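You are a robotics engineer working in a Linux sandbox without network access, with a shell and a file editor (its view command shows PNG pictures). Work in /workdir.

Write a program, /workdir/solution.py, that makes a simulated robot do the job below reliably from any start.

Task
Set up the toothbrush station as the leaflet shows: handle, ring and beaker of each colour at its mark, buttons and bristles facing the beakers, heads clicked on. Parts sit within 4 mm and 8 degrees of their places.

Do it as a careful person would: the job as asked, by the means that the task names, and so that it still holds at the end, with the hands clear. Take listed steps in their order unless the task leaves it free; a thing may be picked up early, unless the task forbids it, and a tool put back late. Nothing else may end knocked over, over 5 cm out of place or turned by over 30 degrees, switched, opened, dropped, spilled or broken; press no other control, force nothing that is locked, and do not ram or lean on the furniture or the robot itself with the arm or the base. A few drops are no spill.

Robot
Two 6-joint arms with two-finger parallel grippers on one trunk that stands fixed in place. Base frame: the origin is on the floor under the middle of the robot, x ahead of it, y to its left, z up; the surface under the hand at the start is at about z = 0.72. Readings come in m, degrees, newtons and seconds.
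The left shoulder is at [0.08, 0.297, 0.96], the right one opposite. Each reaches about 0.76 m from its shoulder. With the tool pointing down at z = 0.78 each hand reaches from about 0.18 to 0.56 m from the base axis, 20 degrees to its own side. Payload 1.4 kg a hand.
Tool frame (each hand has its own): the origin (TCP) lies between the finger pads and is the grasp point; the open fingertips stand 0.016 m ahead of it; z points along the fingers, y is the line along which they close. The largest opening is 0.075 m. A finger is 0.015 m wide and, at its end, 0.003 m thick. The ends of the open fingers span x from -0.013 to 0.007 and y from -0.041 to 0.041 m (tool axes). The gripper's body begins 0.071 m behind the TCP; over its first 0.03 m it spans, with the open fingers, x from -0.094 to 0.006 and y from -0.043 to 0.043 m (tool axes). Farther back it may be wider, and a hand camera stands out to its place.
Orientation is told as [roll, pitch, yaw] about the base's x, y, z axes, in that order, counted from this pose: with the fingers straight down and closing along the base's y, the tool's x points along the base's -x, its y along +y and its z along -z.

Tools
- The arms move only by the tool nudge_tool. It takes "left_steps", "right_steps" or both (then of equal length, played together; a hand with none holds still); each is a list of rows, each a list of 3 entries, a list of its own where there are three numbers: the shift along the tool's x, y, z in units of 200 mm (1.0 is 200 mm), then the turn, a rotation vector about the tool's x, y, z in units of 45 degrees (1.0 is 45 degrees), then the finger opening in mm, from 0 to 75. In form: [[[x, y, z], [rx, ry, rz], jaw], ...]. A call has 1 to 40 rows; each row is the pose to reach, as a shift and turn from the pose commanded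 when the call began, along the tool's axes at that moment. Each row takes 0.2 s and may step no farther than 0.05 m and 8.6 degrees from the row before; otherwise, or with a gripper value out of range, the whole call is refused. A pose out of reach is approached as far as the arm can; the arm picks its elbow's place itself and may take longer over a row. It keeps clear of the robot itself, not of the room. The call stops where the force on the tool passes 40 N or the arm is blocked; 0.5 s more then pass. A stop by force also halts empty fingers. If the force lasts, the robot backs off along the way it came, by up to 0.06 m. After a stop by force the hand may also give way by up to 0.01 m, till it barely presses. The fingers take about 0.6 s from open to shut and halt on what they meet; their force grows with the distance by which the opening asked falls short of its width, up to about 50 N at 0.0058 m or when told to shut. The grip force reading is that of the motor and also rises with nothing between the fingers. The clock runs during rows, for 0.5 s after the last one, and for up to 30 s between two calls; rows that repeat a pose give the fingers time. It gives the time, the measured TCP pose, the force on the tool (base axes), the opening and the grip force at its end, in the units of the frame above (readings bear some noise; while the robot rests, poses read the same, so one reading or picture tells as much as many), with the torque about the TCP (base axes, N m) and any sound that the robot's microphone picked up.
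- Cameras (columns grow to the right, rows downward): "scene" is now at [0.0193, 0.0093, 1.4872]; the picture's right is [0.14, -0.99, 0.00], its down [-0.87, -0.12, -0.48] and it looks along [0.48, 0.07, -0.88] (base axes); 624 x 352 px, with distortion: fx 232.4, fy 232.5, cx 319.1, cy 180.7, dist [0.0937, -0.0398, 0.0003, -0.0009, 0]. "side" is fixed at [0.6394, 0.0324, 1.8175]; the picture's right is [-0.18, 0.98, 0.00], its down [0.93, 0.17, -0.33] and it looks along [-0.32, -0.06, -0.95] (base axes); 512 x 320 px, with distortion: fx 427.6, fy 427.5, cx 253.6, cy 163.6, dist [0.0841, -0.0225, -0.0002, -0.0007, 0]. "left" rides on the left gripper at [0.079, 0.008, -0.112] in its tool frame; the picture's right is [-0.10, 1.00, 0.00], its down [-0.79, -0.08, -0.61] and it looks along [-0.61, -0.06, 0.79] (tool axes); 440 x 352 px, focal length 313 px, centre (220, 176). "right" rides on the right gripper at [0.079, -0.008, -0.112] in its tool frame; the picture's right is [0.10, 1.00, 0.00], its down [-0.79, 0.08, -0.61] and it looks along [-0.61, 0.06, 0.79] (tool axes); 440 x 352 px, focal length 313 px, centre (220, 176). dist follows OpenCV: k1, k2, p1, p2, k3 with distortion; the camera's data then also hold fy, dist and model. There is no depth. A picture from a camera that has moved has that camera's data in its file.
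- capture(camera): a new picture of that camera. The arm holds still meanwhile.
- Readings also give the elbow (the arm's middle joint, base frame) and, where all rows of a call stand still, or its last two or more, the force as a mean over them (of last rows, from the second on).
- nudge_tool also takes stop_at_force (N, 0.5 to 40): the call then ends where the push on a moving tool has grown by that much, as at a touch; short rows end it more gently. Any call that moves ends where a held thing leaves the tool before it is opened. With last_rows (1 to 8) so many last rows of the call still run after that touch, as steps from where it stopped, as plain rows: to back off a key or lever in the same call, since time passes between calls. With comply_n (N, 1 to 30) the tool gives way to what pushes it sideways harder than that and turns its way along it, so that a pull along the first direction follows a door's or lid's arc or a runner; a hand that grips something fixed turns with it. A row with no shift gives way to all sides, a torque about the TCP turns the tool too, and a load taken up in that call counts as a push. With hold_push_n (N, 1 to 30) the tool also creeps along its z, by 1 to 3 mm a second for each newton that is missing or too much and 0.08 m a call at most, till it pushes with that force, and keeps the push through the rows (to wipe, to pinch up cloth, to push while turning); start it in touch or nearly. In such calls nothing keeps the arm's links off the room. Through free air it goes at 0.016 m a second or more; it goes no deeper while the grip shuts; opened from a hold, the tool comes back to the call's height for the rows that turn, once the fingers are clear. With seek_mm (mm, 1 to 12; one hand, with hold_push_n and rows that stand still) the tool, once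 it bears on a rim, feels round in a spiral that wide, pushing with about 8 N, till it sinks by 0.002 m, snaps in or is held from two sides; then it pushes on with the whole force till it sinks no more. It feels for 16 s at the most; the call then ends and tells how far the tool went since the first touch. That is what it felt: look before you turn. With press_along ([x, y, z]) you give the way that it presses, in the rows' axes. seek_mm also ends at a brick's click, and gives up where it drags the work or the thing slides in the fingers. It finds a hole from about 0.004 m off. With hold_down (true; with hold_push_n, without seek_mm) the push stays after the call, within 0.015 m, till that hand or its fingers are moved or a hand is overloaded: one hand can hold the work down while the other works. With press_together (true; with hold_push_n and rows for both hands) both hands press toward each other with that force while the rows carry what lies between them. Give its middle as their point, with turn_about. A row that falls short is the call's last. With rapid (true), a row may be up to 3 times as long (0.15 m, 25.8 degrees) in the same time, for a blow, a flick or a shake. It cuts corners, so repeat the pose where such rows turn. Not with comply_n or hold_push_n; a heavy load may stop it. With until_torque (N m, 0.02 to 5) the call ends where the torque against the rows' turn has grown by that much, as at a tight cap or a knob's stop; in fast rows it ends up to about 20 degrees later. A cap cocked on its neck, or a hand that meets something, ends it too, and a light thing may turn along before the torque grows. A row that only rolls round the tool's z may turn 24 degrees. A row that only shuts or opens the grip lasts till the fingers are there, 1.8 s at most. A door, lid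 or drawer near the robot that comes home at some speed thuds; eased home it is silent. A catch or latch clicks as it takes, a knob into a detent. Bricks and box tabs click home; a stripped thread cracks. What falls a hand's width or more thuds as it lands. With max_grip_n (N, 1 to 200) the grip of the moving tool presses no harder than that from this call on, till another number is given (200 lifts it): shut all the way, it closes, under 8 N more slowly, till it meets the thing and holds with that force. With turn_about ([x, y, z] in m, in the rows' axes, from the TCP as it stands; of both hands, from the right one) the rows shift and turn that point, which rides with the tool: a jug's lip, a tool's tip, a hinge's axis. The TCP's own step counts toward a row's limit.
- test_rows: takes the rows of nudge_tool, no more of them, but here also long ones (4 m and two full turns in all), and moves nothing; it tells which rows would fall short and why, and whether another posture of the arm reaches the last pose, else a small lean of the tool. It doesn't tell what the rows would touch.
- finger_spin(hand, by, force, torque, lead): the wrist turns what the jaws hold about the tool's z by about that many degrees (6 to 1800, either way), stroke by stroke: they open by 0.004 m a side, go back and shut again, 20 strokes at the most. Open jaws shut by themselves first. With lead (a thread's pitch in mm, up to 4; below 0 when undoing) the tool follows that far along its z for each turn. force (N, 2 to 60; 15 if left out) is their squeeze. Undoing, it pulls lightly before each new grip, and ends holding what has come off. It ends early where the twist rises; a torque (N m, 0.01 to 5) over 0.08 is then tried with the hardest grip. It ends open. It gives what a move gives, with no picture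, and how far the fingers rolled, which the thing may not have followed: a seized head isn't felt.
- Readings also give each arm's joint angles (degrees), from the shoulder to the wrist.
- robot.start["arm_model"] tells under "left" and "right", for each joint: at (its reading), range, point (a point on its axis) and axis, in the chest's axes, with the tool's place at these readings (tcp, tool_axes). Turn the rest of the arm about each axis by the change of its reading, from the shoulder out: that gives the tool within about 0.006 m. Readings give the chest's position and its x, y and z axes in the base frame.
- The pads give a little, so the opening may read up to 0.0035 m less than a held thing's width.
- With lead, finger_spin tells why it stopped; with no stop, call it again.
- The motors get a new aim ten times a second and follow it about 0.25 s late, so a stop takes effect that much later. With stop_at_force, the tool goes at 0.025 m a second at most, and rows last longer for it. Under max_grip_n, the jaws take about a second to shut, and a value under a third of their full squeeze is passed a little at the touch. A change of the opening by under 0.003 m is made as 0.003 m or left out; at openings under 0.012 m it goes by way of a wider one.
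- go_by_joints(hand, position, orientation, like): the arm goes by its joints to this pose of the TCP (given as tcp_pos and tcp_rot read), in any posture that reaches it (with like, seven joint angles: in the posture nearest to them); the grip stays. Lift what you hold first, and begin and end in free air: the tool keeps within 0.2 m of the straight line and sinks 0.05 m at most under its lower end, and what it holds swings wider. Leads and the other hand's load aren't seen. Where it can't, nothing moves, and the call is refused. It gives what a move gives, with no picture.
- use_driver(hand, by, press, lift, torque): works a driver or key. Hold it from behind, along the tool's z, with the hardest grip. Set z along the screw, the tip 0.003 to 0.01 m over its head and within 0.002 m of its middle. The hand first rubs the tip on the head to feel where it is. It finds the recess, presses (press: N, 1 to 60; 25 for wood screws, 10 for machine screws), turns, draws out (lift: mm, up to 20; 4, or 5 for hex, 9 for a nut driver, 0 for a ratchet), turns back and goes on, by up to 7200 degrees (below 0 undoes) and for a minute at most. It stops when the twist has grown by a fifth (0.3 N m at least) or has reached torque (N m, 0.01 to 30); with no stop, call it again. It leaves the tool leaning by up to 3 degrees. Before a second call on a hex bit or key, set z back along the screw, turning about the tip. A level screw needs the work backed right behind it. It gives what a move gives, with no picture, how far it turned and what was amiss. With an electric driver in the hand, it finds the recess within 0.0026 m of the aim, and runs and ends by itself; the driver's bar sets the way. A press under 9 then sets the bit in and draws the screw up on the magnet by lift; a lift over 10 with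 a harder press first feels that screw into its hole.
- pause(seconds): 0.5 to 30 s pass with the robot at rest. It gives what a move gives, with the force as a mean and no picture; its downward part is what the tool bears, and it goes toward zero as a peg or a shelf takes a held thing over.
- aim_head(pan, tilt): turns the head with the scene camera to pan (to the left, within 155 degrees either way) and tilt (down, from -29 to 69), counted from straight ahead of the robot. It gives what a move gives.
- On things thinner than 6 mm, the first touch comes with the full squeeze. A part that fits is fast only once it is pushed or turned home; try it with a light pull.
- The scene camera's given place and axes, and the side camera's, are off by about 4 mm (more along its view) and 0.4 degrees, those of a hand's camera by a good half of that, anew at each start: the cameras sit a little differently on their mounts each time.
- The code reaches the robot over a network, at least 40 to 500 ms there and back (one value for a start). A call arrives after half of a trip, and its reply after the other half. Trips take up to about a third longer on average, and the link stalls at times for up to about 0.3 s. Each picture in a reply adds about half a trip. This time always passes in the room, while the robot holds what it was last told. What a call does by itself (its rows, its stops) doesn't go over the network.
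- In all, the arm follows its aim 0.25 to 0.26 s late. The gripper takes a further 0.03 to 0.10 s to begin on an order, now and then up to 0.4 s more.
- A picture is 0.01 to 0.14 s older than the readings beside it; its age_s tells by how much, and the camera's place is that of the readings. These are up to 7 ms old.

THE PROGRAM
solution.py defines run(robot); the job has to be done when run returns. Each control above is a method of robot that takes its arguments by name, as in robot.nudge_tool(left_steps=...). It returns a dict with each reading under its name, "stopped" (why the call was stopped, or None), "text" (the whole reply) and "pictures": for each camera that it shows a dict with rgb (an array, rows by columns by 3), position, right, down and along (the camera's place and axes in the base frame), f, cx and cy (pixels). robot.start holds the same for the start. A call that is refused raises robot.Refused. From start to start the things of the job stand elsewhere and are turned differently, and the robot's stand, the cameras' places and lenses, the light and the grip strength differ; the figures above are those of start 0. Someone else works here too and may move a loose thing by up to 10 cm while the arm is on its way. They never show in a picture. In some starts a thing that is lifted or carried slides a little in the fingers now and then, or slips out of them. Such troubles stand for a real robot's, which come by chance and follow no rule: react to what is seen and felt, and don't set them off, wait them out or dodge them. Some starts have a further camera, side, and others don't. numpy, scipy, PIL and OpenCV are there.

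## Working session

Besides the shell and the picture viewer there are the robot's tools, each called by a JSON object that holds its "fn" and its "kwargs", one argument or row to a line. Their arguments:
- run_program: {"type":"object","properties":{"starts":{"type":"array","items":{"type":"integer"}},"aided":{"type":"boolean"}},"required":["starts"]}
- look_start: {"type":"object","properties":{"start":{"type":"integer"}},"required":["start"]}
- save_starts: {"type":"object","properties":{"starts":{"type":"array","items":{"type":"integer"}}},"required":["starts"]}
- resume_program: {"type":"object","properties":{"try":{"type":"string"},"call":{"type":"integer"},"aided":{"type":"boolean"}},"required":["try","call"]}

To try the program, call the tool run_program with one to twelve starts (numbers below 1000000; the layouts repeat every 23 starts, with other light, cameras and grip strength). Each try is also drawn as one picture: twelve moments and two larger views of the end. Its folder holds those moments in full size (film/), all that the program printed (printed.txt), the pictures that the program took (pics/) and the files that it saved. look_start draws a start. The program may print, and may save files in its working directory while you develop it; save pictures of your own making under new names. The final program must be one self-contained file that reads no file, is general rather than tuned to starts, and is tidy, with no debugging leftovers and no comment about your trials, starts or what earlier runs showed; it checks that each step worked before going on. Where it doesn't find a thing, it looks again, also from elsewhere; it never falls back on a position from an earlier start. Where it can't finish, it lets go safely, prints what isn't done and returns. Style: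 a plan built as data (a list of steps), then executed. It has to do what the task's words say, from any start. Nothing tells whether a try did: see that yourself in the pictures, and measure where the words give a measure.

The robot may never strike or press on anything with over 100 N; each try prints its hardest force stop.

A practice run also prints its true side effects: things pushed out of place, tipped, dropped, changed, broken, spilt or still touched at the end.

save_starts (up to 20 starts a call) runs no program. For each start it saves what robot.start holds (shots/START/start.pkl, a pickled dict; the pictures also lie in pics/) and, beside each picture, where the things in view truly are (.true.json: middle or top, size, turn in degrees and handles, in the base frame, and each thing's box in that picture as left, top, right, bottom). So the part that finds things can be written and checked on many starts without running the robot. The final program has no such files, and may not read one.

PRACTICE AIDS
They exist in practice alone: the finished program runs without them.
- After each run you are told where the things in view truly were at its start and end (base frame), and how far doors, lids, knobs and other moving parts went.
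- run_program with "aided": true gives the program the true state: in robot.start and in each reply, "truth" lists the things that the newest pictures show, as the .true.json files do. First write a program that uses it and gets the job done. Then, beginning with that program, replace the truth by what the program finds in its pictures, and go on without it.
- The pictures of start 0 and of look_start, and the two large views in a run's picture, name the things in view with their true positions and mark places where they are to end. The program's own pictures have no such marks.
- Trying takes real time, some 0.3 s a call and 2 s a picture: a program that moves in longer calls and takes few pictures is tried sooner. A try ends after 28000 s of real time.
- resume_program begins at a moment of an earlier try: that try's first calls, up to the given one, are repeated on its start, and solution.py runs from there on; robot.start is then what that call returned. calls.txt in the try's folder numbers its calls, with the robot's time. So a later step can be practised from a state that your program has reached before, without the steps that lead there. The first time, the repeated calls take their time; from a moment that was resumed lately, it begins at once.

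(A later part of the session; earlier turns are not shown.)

```bash
cd /workdir; ls; wc -l src/*.py; cat mk.sh; cat patch.py; cat exp5.py; cat s.sh
```

```text
anakin.py
anastep.py
dev.py
devlib.py
exp1.py
exp2.py
exp3.py
exp4.py
exp5.py
fitbase.py
joint.py
kin.py
layouts.pkl
mk.sh
patch.py
pics
raw.py
runs
s.sh
self.pkl
shots
showlog.py
sim.py
solution.py
src
start0
t1.py
t10.py
t11.py
t12.py
t13.py
t14.py
t15.py
t16.py
t17.py
t2.py
t3.py
t4.py
t5.py
t6.py
t7.py
t8.py
t9.py
v
view.py
  171 src/a_geometry.py
  165 src/b_shapes.py
  162 src/c_belief.py
  318 src/d_vision.py
  255 src/e_arm.py
  217 src/f_cell.py
  237 src/g_work.py
  131 src/h_base.py
 1656 total
cd /workdir; cat src/[a-z]_*.py $1 patch.py > solution.py; python3 -c "import solution"; python3 -m pyflakes solution.py 2>/dev/null | head


# ======================= development logging
import pickle, copy, time, traceback
np.set_printoptions(precision=1, suppress=True, linewidth=200)
LOG = dict(views=[], calls=[]); TRUTH = {}; T0 = time.time(); NOTE = ['']
def say(*a): print(*a, flush=True)
class Spy:
    def __init__(s, r): s.r, s.start, s.Refused, s.n = r, r.start, r.Refused, 0
    def __getattr__(s, k):
        def f(**a):
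            rep = getattr(s.r, k)(**a); s.n += 1
            for t in rep.get('truth', ()) if isinstance(rep.get('truth', ()), (list, tuple)) else rep['truth']['things']: TRUTH[t['name']] = t
            if k == 'capture': LOG['pic'] = rep['pictures'][a['camera']]
            else:
                LOG['calls'].append((s.n, k, {x: v for x, v in a.items() if 'steps' not in x}, {x: v for x, v in rep.items() if x not in ('pictures', 'truth')}, [arm.command.copy() for arm in CELL[0].arms]))
                if rep.get('stopped'): say(f'   #{s.n} STOPPED', rep['stopped'])
                for w in ('thud', 'click', 'crack', 'sound', 'heard'):
                    if w in rep['text'].lower(): say(f'   #{s.n} SOUND', [l for l in rep['text'].split('\n') if w in l.lower()]); break
            return rep
        return f
CELL = []
def truth_of(part):
    for n, t in TRUTH.items():
        if part.kind in n and (part.colour in n): return frame([t['centre'][0]*1e3, t['centre'][1]*1e3, t['foot_top_z'][0]*1e3]) @ turn(t['yaw']), t
    return None, None
def snapshot(view):
    return dict(n=CELL[0].robot.n, note=NOTE[0], pic=LOG.get('pic'), cam=view.camera.pose.copy(), white=[a.white for a in CELL[0].arms if a.camera is view.camera],
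                bodies=[(b.name, b.pose.copy(), getattr(b, 'kind', ''), getattr(b, 'colour', ''), [a.side for a in CELL[0].arms if b is a.palm] + [s for a in CELL[0].arms for f, s in zip(a.fingers, (1, -1)) if f is b], b.parent is view.camera.parent) for b in CELL[0].bodies()])
_init, _look, _observe, _fit, _detect, _overview = Cell.__init__, Cell.look, Cell.observe, Cell.fit, Cell.detect, Cell.overview
def init(self, robot): CELL.append(self); _init(self, Spy(robot))
LINE = []
def fit(self, view, body, extra):
    f = _fit(self, view, body, extra); LOG['fit'] = f; return f
def observe(self, view, body, moved=None):
    before = body.pose.copy(); fits = []
    def fit2(v, b, e): f = _fit(self, v, b, e); fits.append(f); return f
    self.fit = fit2; r = _observe(self, view, body, moved); del self.fit
    if r is not None:
        s = f"{body.name}{'' if r else ' MISS'} " + '/'.join(f'n{f.count} {f.share:.2f} x{f.surprise:.0f}' for f in fits) + f' d{np.linalg.norm(fits[-1].small[3:]):.1f}'
        LINE.append(s)
    return r
def look(self, arm, *parts):
    flush(); r = _look(self, arm, *parts); LOG['views'].append(snapshot(self.view))
    say(f' #{self.robot.n} v{len(LOG["views"])-1} {arm.name[0].upper()}:', '; '.join(LINE)); LINE.clear(); return r
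def flush():
    if LINE: say('    +', '; '.join(LINE)); LINE.clear()
def detect(self, view, part):
    r = _detect(self, view, part); LINE.clear()
    if r:
        t = truth_of(part)[0]; say('    found', part.name, part.pose[:3, 3], round(heading(part.pose)), '' if t is None else f'err {part.pose[:3, 3]-t[:3, 3]}')
        LOG['views'][-1] = snapshot(view)
    return r
def overview(self, *a, **k):
    v = _overview(self, *a, **k); LOG['views'].append(snapshot(v)); t = truth_of(self.base)[0]
    say('overview', self.base.known, self.base.pose[:3, 3], round(heading(self.base.pose)), '' if t is None else f'err {self.base.pose[:3, 3]-t[:3, 3]}'); return v
Cell.__init__, Cell.look, Cell.observe, Cell.detect, Cell.overview = init, look, observe, detect, overview
_run = run
def run(robot):
    try: _run(robot)
    except Exception: flush(); say(traceback.format_exc()[-1500:])
    finally:
        flush(); LOG.pop('pic', 0); LOG.pop('fit', 0)
        if CELL: LOG['room'] = CELL[0].room
        pickle.dump(LOG, open('log.pkl', 'wb')); say(f'real {time.time()-T0:.0f}s cpu {time.process_time():.0f}s')
QUIET = [False]
_say = say
def say(*a):
    open('say.txt', 'a').write(' '.join(map(str, a)) + '\n')
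    if str(a[0]).startswith(('Traceback', 'real', '!')): _say(*a)


def survey(cell):
    cell.overview()
    for arm in cell.arms:
        cell.measure_base(arm, (0, 45)); arm.park()
    y0 = cell.base.pose[1, 3]; x0 = cell.base.pose[0, 3]
    for arm, kinds in zip(cell.arms, (('handle', 'ring', 'head'), ('dispenser', 'timer', 'beaker'))):
        parts = [p for p in cell.parts if p.kind in kinds]
        spots = [(x, y0 + arm.side * y) for x, y in ((500, 310), (350, 310), (600, 310), (400, 420), (400, 220))]
        say(cell.search(arm, parts, spots), [p.name for p in parts if not p.known])
        arm.park()

def run(robot):
    cell = Cell(robot)
    survey(cell)
    for name in ('pink handle', 'pink ring', 'pink head', 'mint dispenser', 'sand timer', 'pink beaker'):
        part = cell.part(*name.split()[::-1])
        arm = cell.arms[KINDS[part.kind].hand]; NOTE[0] = part.name; say('==', part.name)
        try:
            pick(cell, arm, part); place(cell, arm, part)
        except Trouble as e:
            say('!', e)
            if arm.held: arm.set_jaw(40); arm.held = None; part.attach(None); arm.move(backed_off(arm.pose, 45))
    for arm in cell.arms: arm.park()
sed 's/  */ /g' /workdir/runs/$1*/say.txt | grep -v "^ File\|~~" | cut -c1-${2:-200}
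```

```bash
cd /workdir; cat src/a_geometry.py src/b_shapes.py src/c_belief.py
```

```text
"""Sets up the toothbrush station with two soft arms.

The arms' readings are several degrees and millimetres off, so the program keeps one Kalman
filter over the arms' errors and the poses of all parts, and feeds it with the outlines that the
two hand cameras see. One hand carries a part while the other watches it from the side.

Lengths are in mm. Poses are 4 x 4 matrices. A small motion is a rotation vector (radians)
followed by a shift. A part's frame has its origin at its foot, z up and -y to its front.
"""
import collections
import contextlib
import copy
import itertools

import cv2
import numpy as np
from scipy.spatial import ConvexHull
from scipy.spatial.distance import cdist
from scipy.spatial.transform import Rotation

TABLE = 720.
DEG = np.pi / 180
UP = np.array([0., 0., 1.])


# ---------------------------------------------------------------------------- geometry

def unit(vectors):
    return vectors / (np.linalg.norm(vectors, axis=-1, keepdims=True) + 1e-12)


def dot(a, b):
    return (a * b).sum(-1)


def wrap(degrees):
    return (degrees + 180) % 360 - 180


def ramp(value, low, high):
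    return np.clip((value - low) / (high - low), 0, 1)


def grid(*ranges):
    """All combinations of the given values, one in each row."""
    return np.stack(np.meshgrid(*ranges, indexing='ij'), -1).reshape(-1, len(ranges)).astype(float)


def frame(position=(0, 0, 0), axes=np.eye(3)):
    position, axes = np.asarray(position, float), np.asarray(axes, float)
    pose = np.zeros(np.broadcast_shapes(position.shape[:-1], axes.shape[:-2]) + (4, 4))
    pose[..., :3, :3], pose[..., :3, 3], pose[..., 3, 3] = axes, position, 1
    return pose


def shift(x=0., y=0., z=0.):
    return frame(np.stack(np.broadcast_arrays(x, y, z), -1))


def rotation(vectors):
    vectors = np.asarray(vectors, float)
    matrices = Rotation.from_rotvec(vectors.reshape(-1, 3)).as_matrix()
    return matrices.reshape(vectors.shape[:-1] + (3, 3))


def turn(degrees, axis=UP):
    return frame(axes=rotation(np.asarray(degrees, float)[..., None] * DEG * np.asarray(axis)))


def motion(small):
    return frame(small[..., 3:], rotation(small[..., :3]))


def inverse(pose):
    axes = np.swapaxes(pose[..., :3, :3], -1, -2)
    return frame(-(axes @ pose[..., :3, 3:])[..., 0], axes)


def between(start, end):
    """The small motion, in the axes of start, that leads to end."""
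    pose = inverse(start) @ end
    return np.r_[Rotation.from_matrix(pose[:3, :3]).as_rotvec(), pose[:3, 3]]


def carry(pose, points):
    return points @ np.swapaxes(pose[..., :3, :3], -1, -2) + pose[..., None, :3, 3]


def adjoint(pose):
    """Turns a small motion in the axes of pose into a twist in the outer axes."""
    axes = pose[:3, :3]
    return np.block([[axes, np.zeros((3, 3))], [np.cross(pose[:3, 3], axes.T).T, axes]])


def heading(pose):
    return np.degrees(np.arctan2(pose[..., 1, 0], pose[..., 0, 0]))


def lean(pose):
    return np.degrees(np.arccos(np.clip(pose[..., 2, 2], -1, 1)))


def upright(pose):
    return frame(pose[:3, 3]) @ turn(heading(pose))


def sigmas(tilt, yaw, flat, height):
    """Standard deviations of a small motion, from degrees and mm."""
    return np.array([tilt * DEG, tilt * DEG, yaw * DEG, flat, flat, height])


# ---------------------------------------------------------------------------- arm kinematics

FINGERS_DOWN = frame(axes=np.diag([-1., 1., -1.]))
SHOULDER = np.array([60., 300., 960.])
SHOULDER_OFFSET, UPPER_ARM, FOREARM, WRIST_LINK, ELBOW_ZERO = 20., 264., 252.2, 74.2, 13.77
WRIST_IN_TOOL = np.array([[-43.8, 0., -166.2]])
JOINT_RANGES = np.array([[-148, 148], [-88, 118], [ELBOW_ZERO + 10, 175], [-88, 88], [15, 165],
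                         [-118, 118]])


def hand_pose(position, yaw, tilt):
    """The tool with its fingers tilted from straight down toward the direction yaw."""
    return frame(position) @ turn(yaw) @ turn(tilt, (0, -1, 0)) @ FINGERS_DOWN


def solve_arm(side, tool):
    """Joint angles, points on the joints' axes and those axes; side is 1 left and -1 right."""
    root = SHOULDER * [1, side, 1]
    wrist = carry(tool, WRIST_IN_TOOL)[..., 0, :]
    out = unit((wrist - root) * [1, 1, 0])
    across = np.cross(UP, out)
    fingers, back = tool[..., :3, 2], -tool[..., :3, 0]
    aside = dot(fingers, across)
    link = unit(fingers - aside[..., None] * across)
    shoulder, knuckle = root + SHOULDER_OFFSET * out, wrist - WRIST_LINK * link
    far, high = dot(knuckle - shoulder, out), (knuckle - shoulder)[..., 2]
    cosine = (far ** 2 + high ** 2 - UPPER_ARM ** 2 - FOREARM ** 2) / (2 * UPPER_ARM * FOREARM)
    bend = np.arccos(np.clip(cosine, -1, 1)) - np.maximum(cosine - 1, 0) * 2
    pitch = np.arctan2(far, high) - np.arctan2(FOREARM * np.sin(bend),
                                               UPPER_ARM + FOREARM * np.cos(bend))
    total = np.arctan2(dot(link, out), link[..., 2]) % (2 * np.pi)
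    hinge = np.cross(link, across)
    roll = np.arctan2(dot(np.cross(back, hinge), fingers), dot(hinge, back))
    elbow = shoulder + UPPER_ARM * (np.sin(pitch)[..., None] * out + np.cos(pitch)[..., None] * UP)
    angles = np.degrees(np.stack([-side * np.arctan2(out[..., 1], out[..., 0]), pitch, bend,
                                  total - pitch - bend, side * np.arcsin(aside), side * roll], -1))
    angles += [0, 0, ELBOW_ZERO, -ELBOW_ZERO, 90, 0]
    points = np.stack(np.broadcast_arrays(root, shoulder, elbow, knuckle, wrist, wrist), -2)
    axes = np.stack(np.broadcast_arrays(-side * UP, across, across, across, side * hinge,
                                        -side * fingers), -2)
    return angles, points, axes


def joint_slack(side, tool):
    """Degrees left to the nearest joint limit; below zero the pose is out of reach."""
    angles = solve_arm(side, tool)[0]
    return np.minimum(angles - JOINT_RANGES[:, 0], JOINT_RANGES[:, 1] - angles).min(-1)


def gravity_torques(tool, points, axes):
    """Rough torques (N m) of the arm's own weight about its joints."""
    centres = [points[..., 1:3, :].mean(-2), points[..., 2:4, :].mean(-2), points[..., 4, :],
               carry(tool, np.array([[-40., 0., -90.]]))[..., 0, :]]
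    torques = np.zeros(points.shape[:-1])
    for first_beyond, centre, mass in zip((2, 3, 4, 6), centres, (.9, 1., .5, .7)):
        moment = dot(np.cross(centre[..., None, :] - points, -9.8e-3 * mass * UP), axes)
        torques[..., :first_beyond] += moment[..., :first_beyond]
    return torques


# ---------------------------------------------------------------------------- shapes

class Solid:
    """A convex piece of one colour; one with a window shows only through that other piece."""

    def __init__(self, colour, points, window=None):
        self.colour, self.window = colour, window
        self.points = points = np.asarray(points, float)
        hull = ConvexHull(points)
        self.planes = np.unique(hull.equations.round(5), axis=0)
        self.low, self.high = points.min(0), points.max(0)
        self.centre = (self.low + self.high) / 2
        self.radius = np.linalg.norm(points - self.centre, axis=1).max()
        self.inner = points.mean(0)
        face, corner = np.nonzero(hull.neighbors > np.arange(len(hull.neighbors))[:, None])
        normals = hull.equations[np.c_[face, hull.neighbors[face, corner]], :3]
        ends = points[hull.simplices[face[:, None], (corner[:, None] + [1, 2]) % 3]]
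        sharp = dot(normals[:, 0], normals[:, 1]) < .9999
        self.edges, self.edge_normals = ends[sharp], normals[sharp]

    def distance(self, points):
        """At most the distance to the surface; below zero inside."""
        return (points @ self.planes[:, :3].T + self.planes[:, 3]).max(-1)

    def entry(self, eye, rays):
        """How far along each ray the piece begins; infinite where the ray misses it."""
        slopes = rays @ self.planes[:, :3].T
        crossings = -(self.planes[:, :3] @ eye + self.planes[:, 3]) / (slopes + 1e-12)
        enter = np.where(slopes < 0, crossings, -np.inf).max(1)
        leave = np.where(slopes < 0, np.inf, crossings).min(1)
        return np.where((enter < leave) & (enter > 0), enter, np.inf)


def spread_along(edges, counts):
    """Evenly spaced points on line segments, and the segment of each."""
    owner = np.repeat(np.arange(len(edges)), counts)
    share = (np.arange(len(owner)) - (np.cumsum(counts) - counts)[owner] + .5) / counts[owner]
    return edges[owner, 0] + share[:, None] * (edges[owner, 1] - edges[owner, 0]), owner


class Shape:
    """A rigid set of convex pieces, with a cloud of surface points for clearance checks."""

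    def __init__(self, solids):
        self.solids = solids
        edges = np.concatenate([solid.edges for solid in solids])
        lengths = np.linalg.norm(edges[:, 1] - edges[:, 0], axis=1)
        cloud = np.r_[edges[:, 0], spread_along(edges, np.ceil(lengths / 3).astype(int))[0]]
        self.cloud = cloud[np.unique(np.round(cloud / 5), axis=0, return_index=True)[1]]
        self.corners = np.concatenate([solid.points for solid in solids])
        self.low, self.high = self.corners.min(0), self.corners.max(0)
        self.centre = (self.low + self.high) / 2


def lathe(levels, x=0., y=0.):
    """Corner points of a round body, from (height, radius) pairs."""
    angles = (np.arange(32) + .5) * np.pi / 16
    return np.array([(x + r * np.cos(a), y + r * np.sin(a), z) for z, r in levels for a in angles])


def box(xs, ys, zs):
    return grid(xs, ys, zs)


def bevelled(levels):
    """Corner points of a bar with cut corners, from (height, half width, half depth, cut)."""
    return np.array([(sx * (a - dx), sy * (b - dy), z) for z, a, b, cut in levels
                     for sx, sy in grid((-1, 1), (-1, 1)) for dx, dy in ((cut, 0), (0, cut))])


BRUSH_COLOURS = ('blue', 'pink', 'green', 'yellow')
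MARK_X = dict(zip(BRUSH_COLOURS, (-111., -37., 37., 111.)), mint=-74., sand=0., orange=74.)
POCKET_Y, RECESS_Y, BLOCK_FRONT = 40., -28., 18.
BASE_HALF = np.array([148., 62.])
PLATE_TOP, BLOCK_TOP, SEAT_Z = 16., 34., 10.
SHOULDER_Z, COLLAR_TOP, SHAFT_TOP = 115.5, 124.5, 143.
RING_HEIGHT = 8.


def base_shape():
    xs = (-BASE_HALF[0], BASE_HALF[0])
    solids = [Solid('white', box(xs, (-BASE_HALF[1], BASE_HALF[1]), (2.5, PLATE_TOP))),
              Solid('white', box(xs, (BLOCK_FRONT, BASE_HALF[1]), (PLATE_TOP, BLOCK_TOP)))]
    film = (BLOCK_TOP - .1, BLOCK_TOP + .05)
    for colour, x in MARK_X.items():
        if colour not in BRUSH_COLOURS:
            solids.append(Solid('hole', lathe([(z, 13.5) for z in film], x, POCKET_Y)))
            continue
        recess = Solid('hole', lathe([(PLATE_TOP - .1, 25), (PLATE_TOP + .05, 25)], x, RECESS_Y))
        solids += [recess,
                   Solid(colour, lathe([(SEAT_Z, 20), (SEAT_Z + .1, 20)], x, RECESS_Y), recess),
                   Solid(colour, box((x - 12, x + 12), (20.3, 27.3), film)),
                   Solid('hole', box((x - 12.35, x + 12.35), (POCKET_Y - 10.3, POCKET_Y + 10.3), film))]
    return Shape(solids)


def handle_shape(colour):
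    button = lathe([(9.5, 5.5), (10.7, 5.5)])[:, [0, 2, 1]] * [1, -1, 1] + [0, 0, 83.6]
    return Shape([Solid(colour, bevelled([(0, 10.8, 8.6, 4.4), (1.5, 11.9, 9.7, 5),
                                          (SHOULDER_Z - 2, 11.9, 9.7, 5), (SHOULDER_Z, 10.5, 8.3, 4.5)])),
                  Solid('white', button),
                  Solid('white', lathe([(SHOULDER_Z, 5.4), (COLLAR_TOP, 5.4)])),
                  Solid(None, lathe([(COLLAR_TOP, 2.2), (SHAFT_TOP, 2.2)]))])


def ring_shape(colour):
    return Shape([Solid(colour, lathe([(0, 8.9), (.6, 9.5), (7.4, 9.5), (RING_HEIGHT, 8.9)]))])


def head_shape(_):
    return Shape([Solid('white', lathe([(0, 7.25), (6, 7.4), (14, 7.1), (24, 5.4), (36, 3.15)])),
                  Solid('white', lathe([(36, 3.15), (48.6, 2.9)])),
                  Solid('white', box((-5.2, 5.2), (-2, 2), (48.6, 70))),
                  Solid('white', box((-4.5, 4.5), (-11.8, -2), (49.7, 68)))])


def dispenser_shape(colour):
    return Shape([Solid('white', lathe([(0, 13), (32, 13)])),
                  Solid(colour, lathe([(32, 12.7), (83.5, 12.7)])),
                  Solid('white', lathe([(83.5, 13), (87.8, 13), (89.8, 10.9)])),
                  Solid('white', lathe([(89.8, 10.9), (106, 10.9), (108, 8.9)]))])


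def timer_shape(_):
    return Shape([Solid('cork', lathe([(0, 13), (5.7, 13)])),
                  Solid('sand', lathe([(7.7, 6.8), (14, 8.45), (26, 7.9), (33.5, 2)])),
                  Solid('cork', lathe([(76.3, 13), (81, 13), (82, 12)]))])


def beaker_shape(colour):
    return Shape([Solid(colour, lathe([(0, 22.6), (1, 23.6), (77, 27.3), (78, 26.3)]))])


def finger_shape(side):
    """A finger in the tool's axes, with its pad at y = 0."""
    tip = [(5.9, 0, 14.7), (5.9, 3, 14.7), (-6.5, -.1, 14.1), (-6.5, 1.5, 14.1)]
    kink = [(4.5, .5, -7.5), (4.5, 7.5, -7.5), (-24.6, .5, -7.5), (-24.6, 6, -7.5)]
    knee = [(6.2, 3, -45), (6.2, 21, -45), (-56.1, 1.6, -45), (-56.1, 17, -45)]
    root = [(6.6, 24, -53), *box((-72, 9), (4, 24), (-66,))]
    return Shape([Solid(colour, np.array(points) * [1, side, 1]) for colour, points in
                  (('dark', tip + kink), ('dark', kink + knee), (None, knee + root))])


def camera_mount(side):
    along, right = unit(np.array([-.6088, -.060 * side, .791])), np.array([-.098 * side, .9952, 0])
    down = unit(np.cross(along, right))
    return frame((79.5, 7.8 * side, -112), np.c_[np.cross(down, along), down, along])


def palm_shape(side):
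    """The gripper's body, its motor, the camera and its stalk, in the tool's axes."""
    camera = carry(camera_mount(side), box((-15, 15), (-15, 15), (-28, -.5)))
    stalk = np.r_[box((70, 85), (-12, 12), (-145, -125)), box((-15,), (-12, 12), (-150, -130))]
    return Shape([Solid(None, box((-94, 7), (-48, 48), (-101, -67))),
                  Solid(None, lathe([(-200, 34), (-101, 34)], -44)),
                  Solid(None, camera), Solid(None, stalk)])


def trunk_solids():
    """The robot's own cross beam, mast and shoulder posts, with the margin that it keeps."""
    return [Solid(None, box((-50, 168), (-440, 440), (780, 872))),
            *(Solid(None, lathe([(800, 62), (top, 62)], x, y))
              for x, y, top in ((60, 300, 1010), (60, -300, 1010), (0, 0, 1500)))]


# ---------------------------------------------------------------------------- estimation

def spread(deviations, axes=np.eye(4)):
    """The covariance of a small motion whose deviations are given in other axes."""
    root = adjoint(axes) * deviations
    return root @ root.T


class Belief:
    """An error-state Kalman filter over the arms' errors and the poses of all bodies."""

    def __init__(self, size=400):
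        self.error, self.covariance = np.zeros(size), np.zeros((size, size))
        self.used, self.members = 0, []

    def claim(self, member, deviations):
        slot = slice(self.used, self.used + len(deviations))
        self.used = slot.stop
        self.covariance[slot, slot] = np.diag(np.square(deviations))
        self.members.append(member)
        return slot

    def fuse(self, sensitivity, information, pull):
        """Takes in a measurement of sensitivity @ error, given in information form."""
        cross = self.covariance @ sensitivity.T
        gain = cross @ np.linalg.inv(np.eye(len(pull)) + information @ sensitivity @ cross)
        self.covariance -= gain @ information @ cross.T
        self.covariance = (self.covariance + self.covariance.T) / 2
        change = gain @ pull
        for member in self.members:
            member.correct(change[member.slot])


class Body:
    """A rigid body whose pose is estimated relative to a parent (None is the room)."""

    sunk = -np.inf

    def __init__(self, belief, parent, local, deviations, shape=None, name=''):
        self.belief, self.parent, self.local, self.shape, self.name = (belief, parent, local,
                                                                       shape, name)
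        self.slot = belief.claim(self, deviations)

    @property
    def pose(self):
        return self.parent.pose @ self.local if self.parent else self.local

    def correct(self, change):
        self.local = self.local @ motion(change)

    def sensitivity(self):
        """How the filter's errors move this body, as twists in the room's axes."""
        twists = self.parent.sensitivity() if self.parent else np.zeros((6, len(self.belief.error)))
        twists[:, self.slot] += adjoint(self.pose)
        return twists

    def against(self, other):
        """How the filter's errors move this body relative to another, in its own axes."""
        twists = self.sensitivity() - (other.sensitivity() if other else 0)
        return adjoint(inverse(self.pose)) @ twists

    def doubt(self, other):
        sensitivity = self.against(other)
        return sensitivity @ self.belief.covariance @ sensitivity.T

    def loosen(self, doubt):
        """Allows for an unknown motion with this covariance."""
        self.belief.covariance[self.slot, self.slot] += doubt

    def attach(self, parent):
        """Lets the body move with another parent from now on."""
        change = np.eye(len(self.belief.error))
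        change[self.slot] = self.against(parent)
        self.belief.covariance = change @ self.belief.covariance @ change.T
        self.local = inverse(parent.pose) @ self.pose if parent else self.pose
        self.parent = parent

    def restart(self, parent, local, doubt):
        """Forgets what was known about the body."""
        self.parent, self.local = parent, local
        self.belief.covariance[self.slot], self.belief.covariance[:, self.slot] = 0, 0
        self.loosen(doubt)

    def assume(self, other, pose, deviations):
        """Takes in that the body is at pose; axes with an infinite deviation stay free."""
        information = np.diag(1 / np.square(deviations))
        self.belief.fuse(self.against(other), information, information @ between(self.pose, pose))


class Tool:
    """Where a hand truly is: its reading, bent by joint offsets, sag and the stand's error."""

    OFFSETS, SAG, STAND, PLAY = slice(0, 6), slice(6, 12), slice(12, 18), slice(18, 24)
    PLAY_SIZE = np.array([.15 * DEG] * 3 + [.7] * 3)
    PLAY_LENGTH = 90.

    def __init__(self, belief, side, reading):
        self.belief, self.side, self.reading, self.parent = belief, side, reading, None
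        self.errors = np.zeros(24)
        self.slot = belief.claim(self, np.r_[np.array([1.2, 1.2, 1.2, 2.5, 2.5, 2.5]) * DEG,
                                             np.array([0, .1, .2, 1.2, 1.5, .5]) * DEG,
                                             [1.2 * DEG] * 3, [6.] * 3, self.PLAY_SIZE])
        self.stand = frame(SHOULDER * [1, side, 1])
        self.pose = self.true_pose(reading)

    def true_pose(self, reading):
        _, points, axes = solve_arm(self.side, reading)
        torques = gravity_torques(reading, points, axes)
        bends = self.errors[self.OFFSETS] + self.errors[self.SAG] * torques
        joints = frame(points, rotation(axes * bends[..., None])) @ frame(-points)
        pose = reading @ motion(self.errors[self.PLAY])
        for joint in reversed(range(6)):
            pose = joints[..., joint, :, :] @ pose
        return self.stand @ motion(self.errors[self.STAND]) @ inverse(self.stand) @ pose

    def reading_for(self, pose):
        """The reading at which the hand truly is at pose."""
        reading = pose
        for _ in range(4):
            reading = reading @ inverse(self.true_pose(reading)) @ pose
        return reading

    def correct(self, change):
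        self.errors = self.errors + change
        self.pose = self.true_pose(self.reading)

    def sensitivity(self):
        _, points, axes = solve_arm(self.side, self.reading)
        joints = np.c_[axes, np.cross(points, axes)].T
        twists = np.zeros((6, len(self.belief.error)))
        twists[:, self.slot] = np.c_[joints, joints * gravity_torques(self.reading, points, axes),
                                     adjoint(self.stand), adjoint(self.pose)]
        return twists

    def read(self, reading):
        """Follows a new reading; the part of the error that no model explains fades on the way."""
        way = between(self.reading, reading)
        way = np.linalg.norm(way[3:]) + 200 * np.linalg.norm(way[:3])
        self.reading = reading
        self.fade(np.exp(-way / self.PLAY_LENGTH))

    def fade(self, kept, size=1.):
        play = slice(self.slot.start + self.PLAY.start, self.slot.stop)
        covariance = self.belief.covariance
        covariance[play] *= kept
        covariance[:, play] *= kept
        covariance[play, play] += np.diag((1 - kept ** 2) * (size * self.PLAY_SIZE) ** 2)
        self.errors[self.PLAY] *= kept
        self.pose = self.true_pose(self.reading)


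class Fixture(Body):
    """A body that sits at an exactly known pose on its parent."""

    def __init__(self, belief, parent, local, shape=None, name=''):
        self.belief, self.parent, self.local, self.shape, self.name = (belief, parent, local,
                                                                       shape, name)

    def sensitivity(self):
        return self.parent.sensitivity() if self.parent else np.zeros((6, len(self.belief.error)))
```

```bash
cd /workdir; cat src/d_vision.py
```

```text
# ---------------------------------------------------------------------------- vision

# hue and its tolerance, the range of saturation, and the range of brightness as a share of white
COLOURS = {
    'blue': (210, 14, .42, 1.1, .12, 2), 'pink': (340, 22, .19, 1.1, .14, 2),
    'green': (137, 28, .21, 1.1, .12, 2), 'yellow': (49, 7, .45, 1.1, .16, 2),
    'mint': (173, 13, .40, 1.1, .14, 2), 'orange': (26, 7, .62, 1.1, .2, 2),
    'sand': (264, 28, .16, 1.1, .14, 2), 'cork': (32, 9, .28, .68, .22, 2),
    'wood': (35, 10, .27, .66, .25, 2), 'white': (0, 999, -.1, .17, .36, 2),
    'dark': (0, 999, -.1, .45, -.1, .45), 'hole': (0, 999, -.1, .3, -.1, 2),
}
NEUTRAL = ('white', 'dark', 'hole', 'cork')
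WHITE = np.array([205., 202., 195.])
LOOK_GAP = 1.6


def likeness(rgb, colour, shade=1., gloss=1.):
    """From 0 to 1, how much white-balanced pixels look like a colour.

    A shade below 1 lets darker pixels pass, and a gloss below 1 paler ones.
    """
    hue, tolerance, pale, vivid, dim, bright = COLOURS[colour]
    tolerance, pale = tolerance / gloss ** .5, pale * gloss if pale > 0 else pale
    hsv = cv2.cvtColor(np.float32(rgb).reshape(-1, 1, 3), cv2.COLOR_RGB2HSV).reshape(rgb.shape)
    tolerance = tolerance * (1 + 1.5 * ramp(hsv[..., 2], .25, .05))
    return (ramp(abs(wrap(hsv[..., 0] - hue)), 1.3 * tolerance, .7 * tolerance)
            * ramp(hsv[..., 1], pale - .05, pale + .05) * ramp(hsv[..., 1], vivid + .05, vivid - .05)
            * ramp(hsv[..., 2] / shade, dim - .05, dim + .05) * ramp(hsv[..., 2], bright + .05, bright - .05))


def pick_pixels(image, pixels, border=cv2.BORDER_CONSTANT):
    flat = np.float32(pixels).reshape(-1, 2)
    padded = np.zeros((-(-len(flat) // 1024) * 1024 + 1024, 2), np.float32)
    padded[:len(flat)] = flat
    values = cv2.remap(image, padded.reshape(-1, 1024, 2), None, cv2.INTER_LINEAR, borderMode=border)
    return values.reshape((-1,) + image.shape[2:])[:len(flat)].reshape(
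        pixels.shape[:-1] + image.shape[2:])


def picture_pose(picture):
    axes = np.array([picture['right'], picture['down'], picture['along']]).T
    return frame(np.array(picture['position']) * 1000, Rotation.from_matrix(axes).as_matrix())


def first_hits(eye, rays, poses):
    """The first piece that each ray meets, its body and its distance; poses maps the bodies."""
    depth = np.full(len(rays), np.inf)
    pieces, owners = np.full(len(rays), None), np.full(len(rays), None)
    for body, pose in poses.items():
        local_eye, local_rays = (eye - pose[:3, 3]) @ pose[:3, :3], rays @ pose[:3, :3]
        for solid in body.shape.solids:
            toward = solid.centre - local_eye
            if solid.window or toward @ toward < solid.radius ** 2:
                continue
            near = np.nonzero(local_rays @ toward > np.sqrt(toward @ toward - solid.radius ** 2))[0]
            if len(near):
                entry = solid.entry(local_eye, local_rays[near])
                nearer = entry < depth[near]
                hit = near[nearer]
                depth[hit], pieces[hit], owners[hit] = entry[nearer], solid, body
    return pieces, owners, depth


class View:
    """One picture, with the camera body that took it and the bodies that may show in it."""

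    def __init__(self, picture, camera, white, bodies):
        rgb = picture['rgb']
        self.focal, self.middle = picture['f'], np.array([picture['cx'], picture['cy']]) - .5
        if 'dist' in picture:
            lens = np.array([[self.focal, 0, self.middle[0]], [0, self.focal, self.middle[1]],
                             [0, 0, 1]])
            rgb = cv2.undistort(rgb, lens, np.array(picture['dist']))
        self.rgb = cv2.GaussianBlur(np.float32(rgb / white), (0, 0), .6)
        self.size = np.array(rgb.shape[1::-1])
        self.camera, self.bodies, self.maps = camera, bodies, {}
        self.open = np.ones(rgb.shape[:2], np.float32)
        for body in bodies:
            if isinstance(body, Fixture) and camera.parent and body.parent is camera.parent:
                for solid in body.shape.solids:
                    self.paint(self.open, body.pose, solid, 0)

    def frozen(self):
        """This view for use after its camera has moved on."""
        view = copy.copy(self)
        view.camera, view.maps = Fixture(None, None, self.camera.pose), {}
        return view

    def project(self, pose, points):
        seen = carry(inverse(self.camera.pose) @ pose, points)
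        return seen[..., :2] / np.maximum(seen[..., 2:], 1) * self.focal + self.middle

    def rays(self, pixels):
        rays = np.c_[(pixels - self.middle) / self.focal, np.ones(len(pixels))]
        return unit(rays) @ self.camera.pose[:3, :3].T

    def within(self, pixels, margin=4):
        return ((pixels > margin) & (pixels < self.size - 1 - margin)).all(-1)

    def cast(self, pixels, body, pose):
        """What each pixel shows, with one body taken to be at the given pose."""
        poses = {**{other: other.pose for other in self.bodies}, body: pose}
        return first_hits(self.camera.pose[:3, 3], self.rays(pixels), poses)

    def contour(self, body, pose, spacing):
        """Points on the pieces' silhouettes, the outward normals there, and their pieces."""
        eye = (inverse(pose) @ self.camera.pose)[:3, 3]
        found = []
        for solid in body.shape.solids:
            facing = dot(solid.edge_normals, (eye - solid.edges[:, 0])[:, None]) > 0
            edges = solid.edges[facing[:, 0] != facing[:, 1]]
            if solid.colour is None or not len(edges):
                continue
            ends = self.project(pose, edges.reshape(-1, 3)).reshape(-1, 2, 2)
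            lengths = np.minimum(np.linalg.norm(ends[:, 1] - ends[:, 0], axis=1), 600) / spacing
            counts = np.diff(np.round(np.r_[0, np.cumsum(lengths)])).astype(int)
            points, owner = spread_along(edges, counts)
            normals = unit(np.cross(edges[:, 1] - edges[:, 0], edges[:, 0] - eye))[owner]
            normals *= np.sign(dot(normals, points - solid.inner))[:, None]
            found.append((points, normals, np.full(len(points), solid)))
        return [np.concatenate(column) for column in zip(*found)]

    def outline(self, body, pose, spacing=3.):
        """The part of the contour that should show in this picture."""
        points, normals, solids = self.contour(body, pose, spacing)
        relative = inverse(self.camera.pose) @ pose
        seen, pixels = carry(relative, points), self.project(pose, points)
        outward = unit((normals @ relative[:3, :3].T)[:, :2])
        keep = np.nonzero(self.within(pixels) & (seen[:, 2] > 30) & (points[:, 2] > body.sunk))[0]
        probes = np.r_[pixels[keep] - LOOK_GAP * outward[keep], pixels[keep] + LOOK_GAP * outward[keep]]
        pieces, owners, depth = (np.split(a, 2) for a in self.cast(probes, body, pose))
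        distance = np.linalg.norm(seen[keep], axis=1)
        shows = np.zeros(len(keep), bool)
        for k, solid in enumerate(solids[keep]):
            inside, outside, own = pieces[0][k], pieces[1][k], owners[1][k] is body
            if solid.window:
                shows[k] = inside is solid.window and outside is solid.window
            elif inside is solid and owners[0][k] is body:
                merges = outside and (outside.colour in (solid.colour, None) if own else
                                      outside.colour == solid.colour not in NEUTRAL)
                shows[k] = not merges and (own or depth[1][k] > distance[k] - 6)
        keep = keep[shows]
        return points[keep], normals[keep], solids[keep], pixels[keep], outward[keep]

    def find_edges(self, solids, pixels, outward, reach, dusk=.15):
        """Per outline point: the best colour step, how sure it is, and if the background blends in.

        Pixels darker than dusk may be of any colour.
        """
        steps = np.arange(-reach - 2.5, reach + 2.6, .5)
        line = pixels[:, None] + steps[:, None] * outward[:, None]
        aside = outward[:, None, ::-1] * [1, -1]
        profile = sum(pick_pixels(self.rgb, line + k * aside, cv2.BORDER_REPLICATE)
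                      for k in (-1, 0, 1)) / 3
        colours = np.array([solid.colour for solid in solids])
        alike, sheen = np.zeros((2,) + profile.shape[:2])
        for colour in set(colours):
            alike[colours == colour] = likeness(profile[colours == colour], colour, .4)
            sheen[colours == colour] = .5 * likeness(profile[colours == colour], colour, .4, .3)
        gloom = ramp(profile.max(-1) / np.reshape(dusk, (-1, 1)), 1, .55) * (colours != 'hole')[:, None]
        alike = np.maximum(alike, .7 * gloom)
        inner, outer = profile[:, :-8], profile[:, 8:]
        change = profile[:, 5:-3] - profile[:, 3:-5]
        tinted = ~np.isin(colours, NEUTRAL)[:, None]
        shading = unit(inner) * dot(change, unit(inner))[..., None]
        strength = np.linalg.norm(change - .75 * tinted[..., None] * shading, axis=-1)
        fitting = np.maximum(alike, sheen)[:, :-8] * (1 - np.where(tinted, .9, .6) * alike[:, 8:])
        holes = colours == 'hole'
        fitting[holes] = (alike[:, 8:] * (change.sum(-1) > 0) * (outer.min(-1) > .4))[holes]
        crests = (strength[:, 1:-1] >= strength[:, :-2]) & (strength[:, 1:-1] > strength[:, 2:])
        merit = (fitting * strength / (strength + .03))[:, 1:-1] * crests * (strength[:, 1:-1] > .012)
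        places = steps[5:-5]
        rows, best = np.arange(len(pixels)), (merit * np.exp(-(places / reach) ** 2)).argmax(1)
        before, at, after = (strength[rows, best + k] for k in range(3))
        offset = places[best] + .25 * np.clip((before - after) / (before - 2 * at + after - 1e-9), -1, 1)
        sure = ramp(merit[rows, best], .03, .35)
        blends = ((alike.min(1) > .5) & ~tinted[:, 0] & ~holes | (gloom[:, :4].mean(1) > .2)) & (sure < .3)
        return pixels + offset[:, None] * outward, sure, blends

    def track(self, body, guess, doubt):
        """Fits the body's outline to the picture, from a small motion guess off its pose.

        Gives the fitted motion, the measurement in information form, the number of outline
        points that should show, and the share of them that lie on an edge.
        """
        home, state = body.pose, np.r_[guess, 0, 0, 0, 0]
        eye = (inverse(home) @ self.camera.pose)[:3, 3]
        size_error = .5 / np.linalg.norm(body.shape.high - body.shape.low)
        prior = np.zeros((10, 10))
        prior[:6, :6] = np.linalg.inv(doubt)
        prior[6:, 6:] = np.diag(np.array([.25, .1, .1, size_error]) ** -2)
        for reach in (5., 3.5, 2.5, 2.):
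            points, normals, solids, pixels, outward = self.outline(body, home @ motion(state[:6]))
            if len(points) < 8:
                return Fit(state[:6], None, None, len(points), 0.)
            shaded = ramp(np.linalg.norm(points - eye, axis=1), 175, 150) * np.isin(
                [solid.colour for solid in solids], NEUTRAL)
            edges, sure, blends = self.find_edges(solids, pixels, outward, reach, .15 + .4 * shaded)
            for _ in range(3):
                pose = home @ motion(state[:6])
                relative = inverse(self.camera.pose) @ pose
                gain = self.focal / carry(relative, points)[:, 2] / np.linalg.norm(
                    (normals @ relative[:3, :3].T)[:, :2], axis=1)
                slopes = np.c_[gain[:, None] * np.c_[np.cross(points, normals), normals],
                               np.ones(len(points)), outward, gain * dot(points, normals)]
                misses = dot(edges - self.project(pose, points), outward) - slopes[:, 6:] @ state[6:]
                weights = sure / (1 + (misses / (reach / 4)) ** 2) ** 2 / (
                    .6 ** 2 * max(1, len(points) / 150))
                information = slopes.T @ (slopes * weights[:, None])
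                pull = slopes.T @ (weights * misses) + information @ state
                state = np.linalg.solve(information + prior, pull)
        count = len(points) - .8 * blends.sum()
        share = np.sum((sure > .3) & (abs(misses) < 1)) / count
        folded = information[:6, 6:] @ np.linalg.inv(information[6:, 6:] + prior[6:, 6:])
        return Fit(state[:6], information[:6, :6] - folded @ information[6:, :6],
                   pull[:6] - folded @ pull[6:], int(count), share)

    def evidence(self, colour, body):
        """A map from -1 to 1 for a colour, zero where the own hand or a known look-alike shows."""
        if (colour, body) not in self.maps:
            evidence = np.float32(2 * likeness(self.rgb, colour) - 1) * self.open
            for other in self.bodies:
                for solid in other.shape.solids if other is not body else ():
                    if solid.colour == colour:
                        self.paint(evidence, other.pose, solid, 0)
            self.maps[colour, body] = cv2.GaussianBlur(evidence, (0, 0), .8)
        return self.maps[colour, body]

    def paint(self, image, pose, solid, value):
        if (carry(inverse(self.camera.pose) @ pose, solid.points)[:, 2] > 15).all():
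            corners = np.int32(np.clip(self.project(pose, solid.points), -4000, 4000).round())
            cv2.fillConvexPoly(image, cv2.convexHull(corners), value)

    def scores(self, body, pose, candidates, occluded=True):
        """How well the colours just inside and outside the outline agree at poses near pose."""
        bodies, self.bodies = self.bodies, self.bodies if occluded else []
        points, normals, solids, _, _ = self.outline(body, pose, 2.)
        self.bodies = bodies
        useful = np.nonzero([solid.colour != 'hole' for solid in solids])[0]
        useful = useful[::max(1, len(useful) // 60)]
        total = np.zeros(len(candidates))
        colours = np.array([solid.colour for solid in solids[useful]])
        for colour in set(colours):
            these = useful[colours == colour]
            distance = np.linalg.norm(carry(pose, points[these]) - self.camera.pose[:3, 3], axis=1)
            gap = normals[these] * np.clip(2.2 * distance / self.focal, 1.5, 4)[:, None]
            inside, outside = (pick_pixels(self.evidence(colour, body),
                                           self.project(candidates, points[these] + sign * gap))
                               for sign in (-1, 1))
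            total += np.minimum(inside, (inside - outside) / 2).sum(1)
        return total / max(len(useful), 10)

    def search(self, body, doubt, rounds=3):
        """The small motion, drawn from the doubt, at which the body's colours agree best."""
        random = np.random.default_rng(0)
        root, home = np.linalg.cholesky(doubt), body.pose
        draws = random.normal(size=(2500, 6)) * 1.4
        for size in .35 * .45 ** np.arange(rounds):
            merit = self.scores(body, home, home @ motion(draws @ root.T))
            merit -= .004 * dot(draws, draws)
            best = draws[np.argsort(-merit)[:12]]
            draws = np.r_[best, np.repeat(best, 50, 0) + random.normal(size=(600, 6)) * size]
        return root @ best[0]

    def promise(self, body, poses):
        """A quick test of many poses: the colour shows within the pieces, and not around them."""
        keys = [solid for solid in body.shape.solids if solid.colour not in (*NEUTRAL, None)]
        keys = keys or [solid for solid in body.shape.solids if solid.colour == 'white'][:1]
        keys = [solid for solid in keys if solid.radius > .8 * max(key.radius for key in keys)]
        merit = np.zeros(len(poses))
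        for solid in keys:
            radius, _, height = (solid.high - solid.low) / 2
            centres = carry(poses, solid.centre[None])
            away = unit((centres - self.camera.pose[:3, 3]) * [1, 1, 0])
            axes = np.concatenate([np.cross(away, UP), away, UP + 0 * away], 1)
            within, beyond = min(.62 * radius, 6.5), 1.25 * radius + 3
            levels = np.linspace(max(-.6 * height, body.sunk + 3 - solid.centre[2]), .7 * height, 3)
            probes = (grid((-within, within), (-.55 * within,), levels),
                      grid((-beyond, beyond), (0,), levels),
                      np.array([(0, beyond, height + 2), (0, -beyond, -height - 2)]))
            inside, beside, ends = (
                pick_pixels(self.evidence(solid.colour, body),
                            self.project(np.eye(4), centres + offsets @ axes)) for offsets in probes)
            inside, beside = inside.mean(1), beside.mean(1)
            merit += np.minimum(inside, (inside - beside) / 2) - .4 * np.maximum(ends, 0).sum(1)
        return merit / len(keys)

    def balance(self, base, pose):
        """Makes the bare top of the base white; gives the factor, or None if too little shows."""
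        points = grid(np.linspace(-140, 140, 29), (-57, 4, 10, 56), (PLATE_TOP,))
        points[points[:, 1] > BLOCK_FRONT, 2] = BLOCK_TOP
        pixels = self.project(pose, points)
        pixels = pixels[self.within(pixels)]
        bare = [owner is base and piece.colour == 'white'
                for piece, owner, _ in zip(*self.cast(pixels, base, pose))]
        if sum(bare) < 15:
            return None
        colours = pick_pixels(self.rgb, pixels[bare])
        white = np.median(colours[colours.min(1) >= np.median(colours.min(1))], 0)
        self.rgb, self.maps = self.rgb / white, {}
        return white


def peaks(poses, merit, most):
    """The best few poses that lie apart from each other, with their merits."""
    merit, found = merit.copy(), []
    while len(found) < most and merit.max(initial=0) > .12:
        found.append((poses[merit.argmax()], merit.max()))
        merit[np.linalg.norm(poses[:, :3] - found[-1][0][:3], axis=1) @ [40, 40, 40, 1] < 25] = -1
    return found


class Fit:
    def __init__(self, small, information, pull, count, share):
        self.small, self.information, self.pull = small, information, pull
        self.count, self.share = count, share
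```

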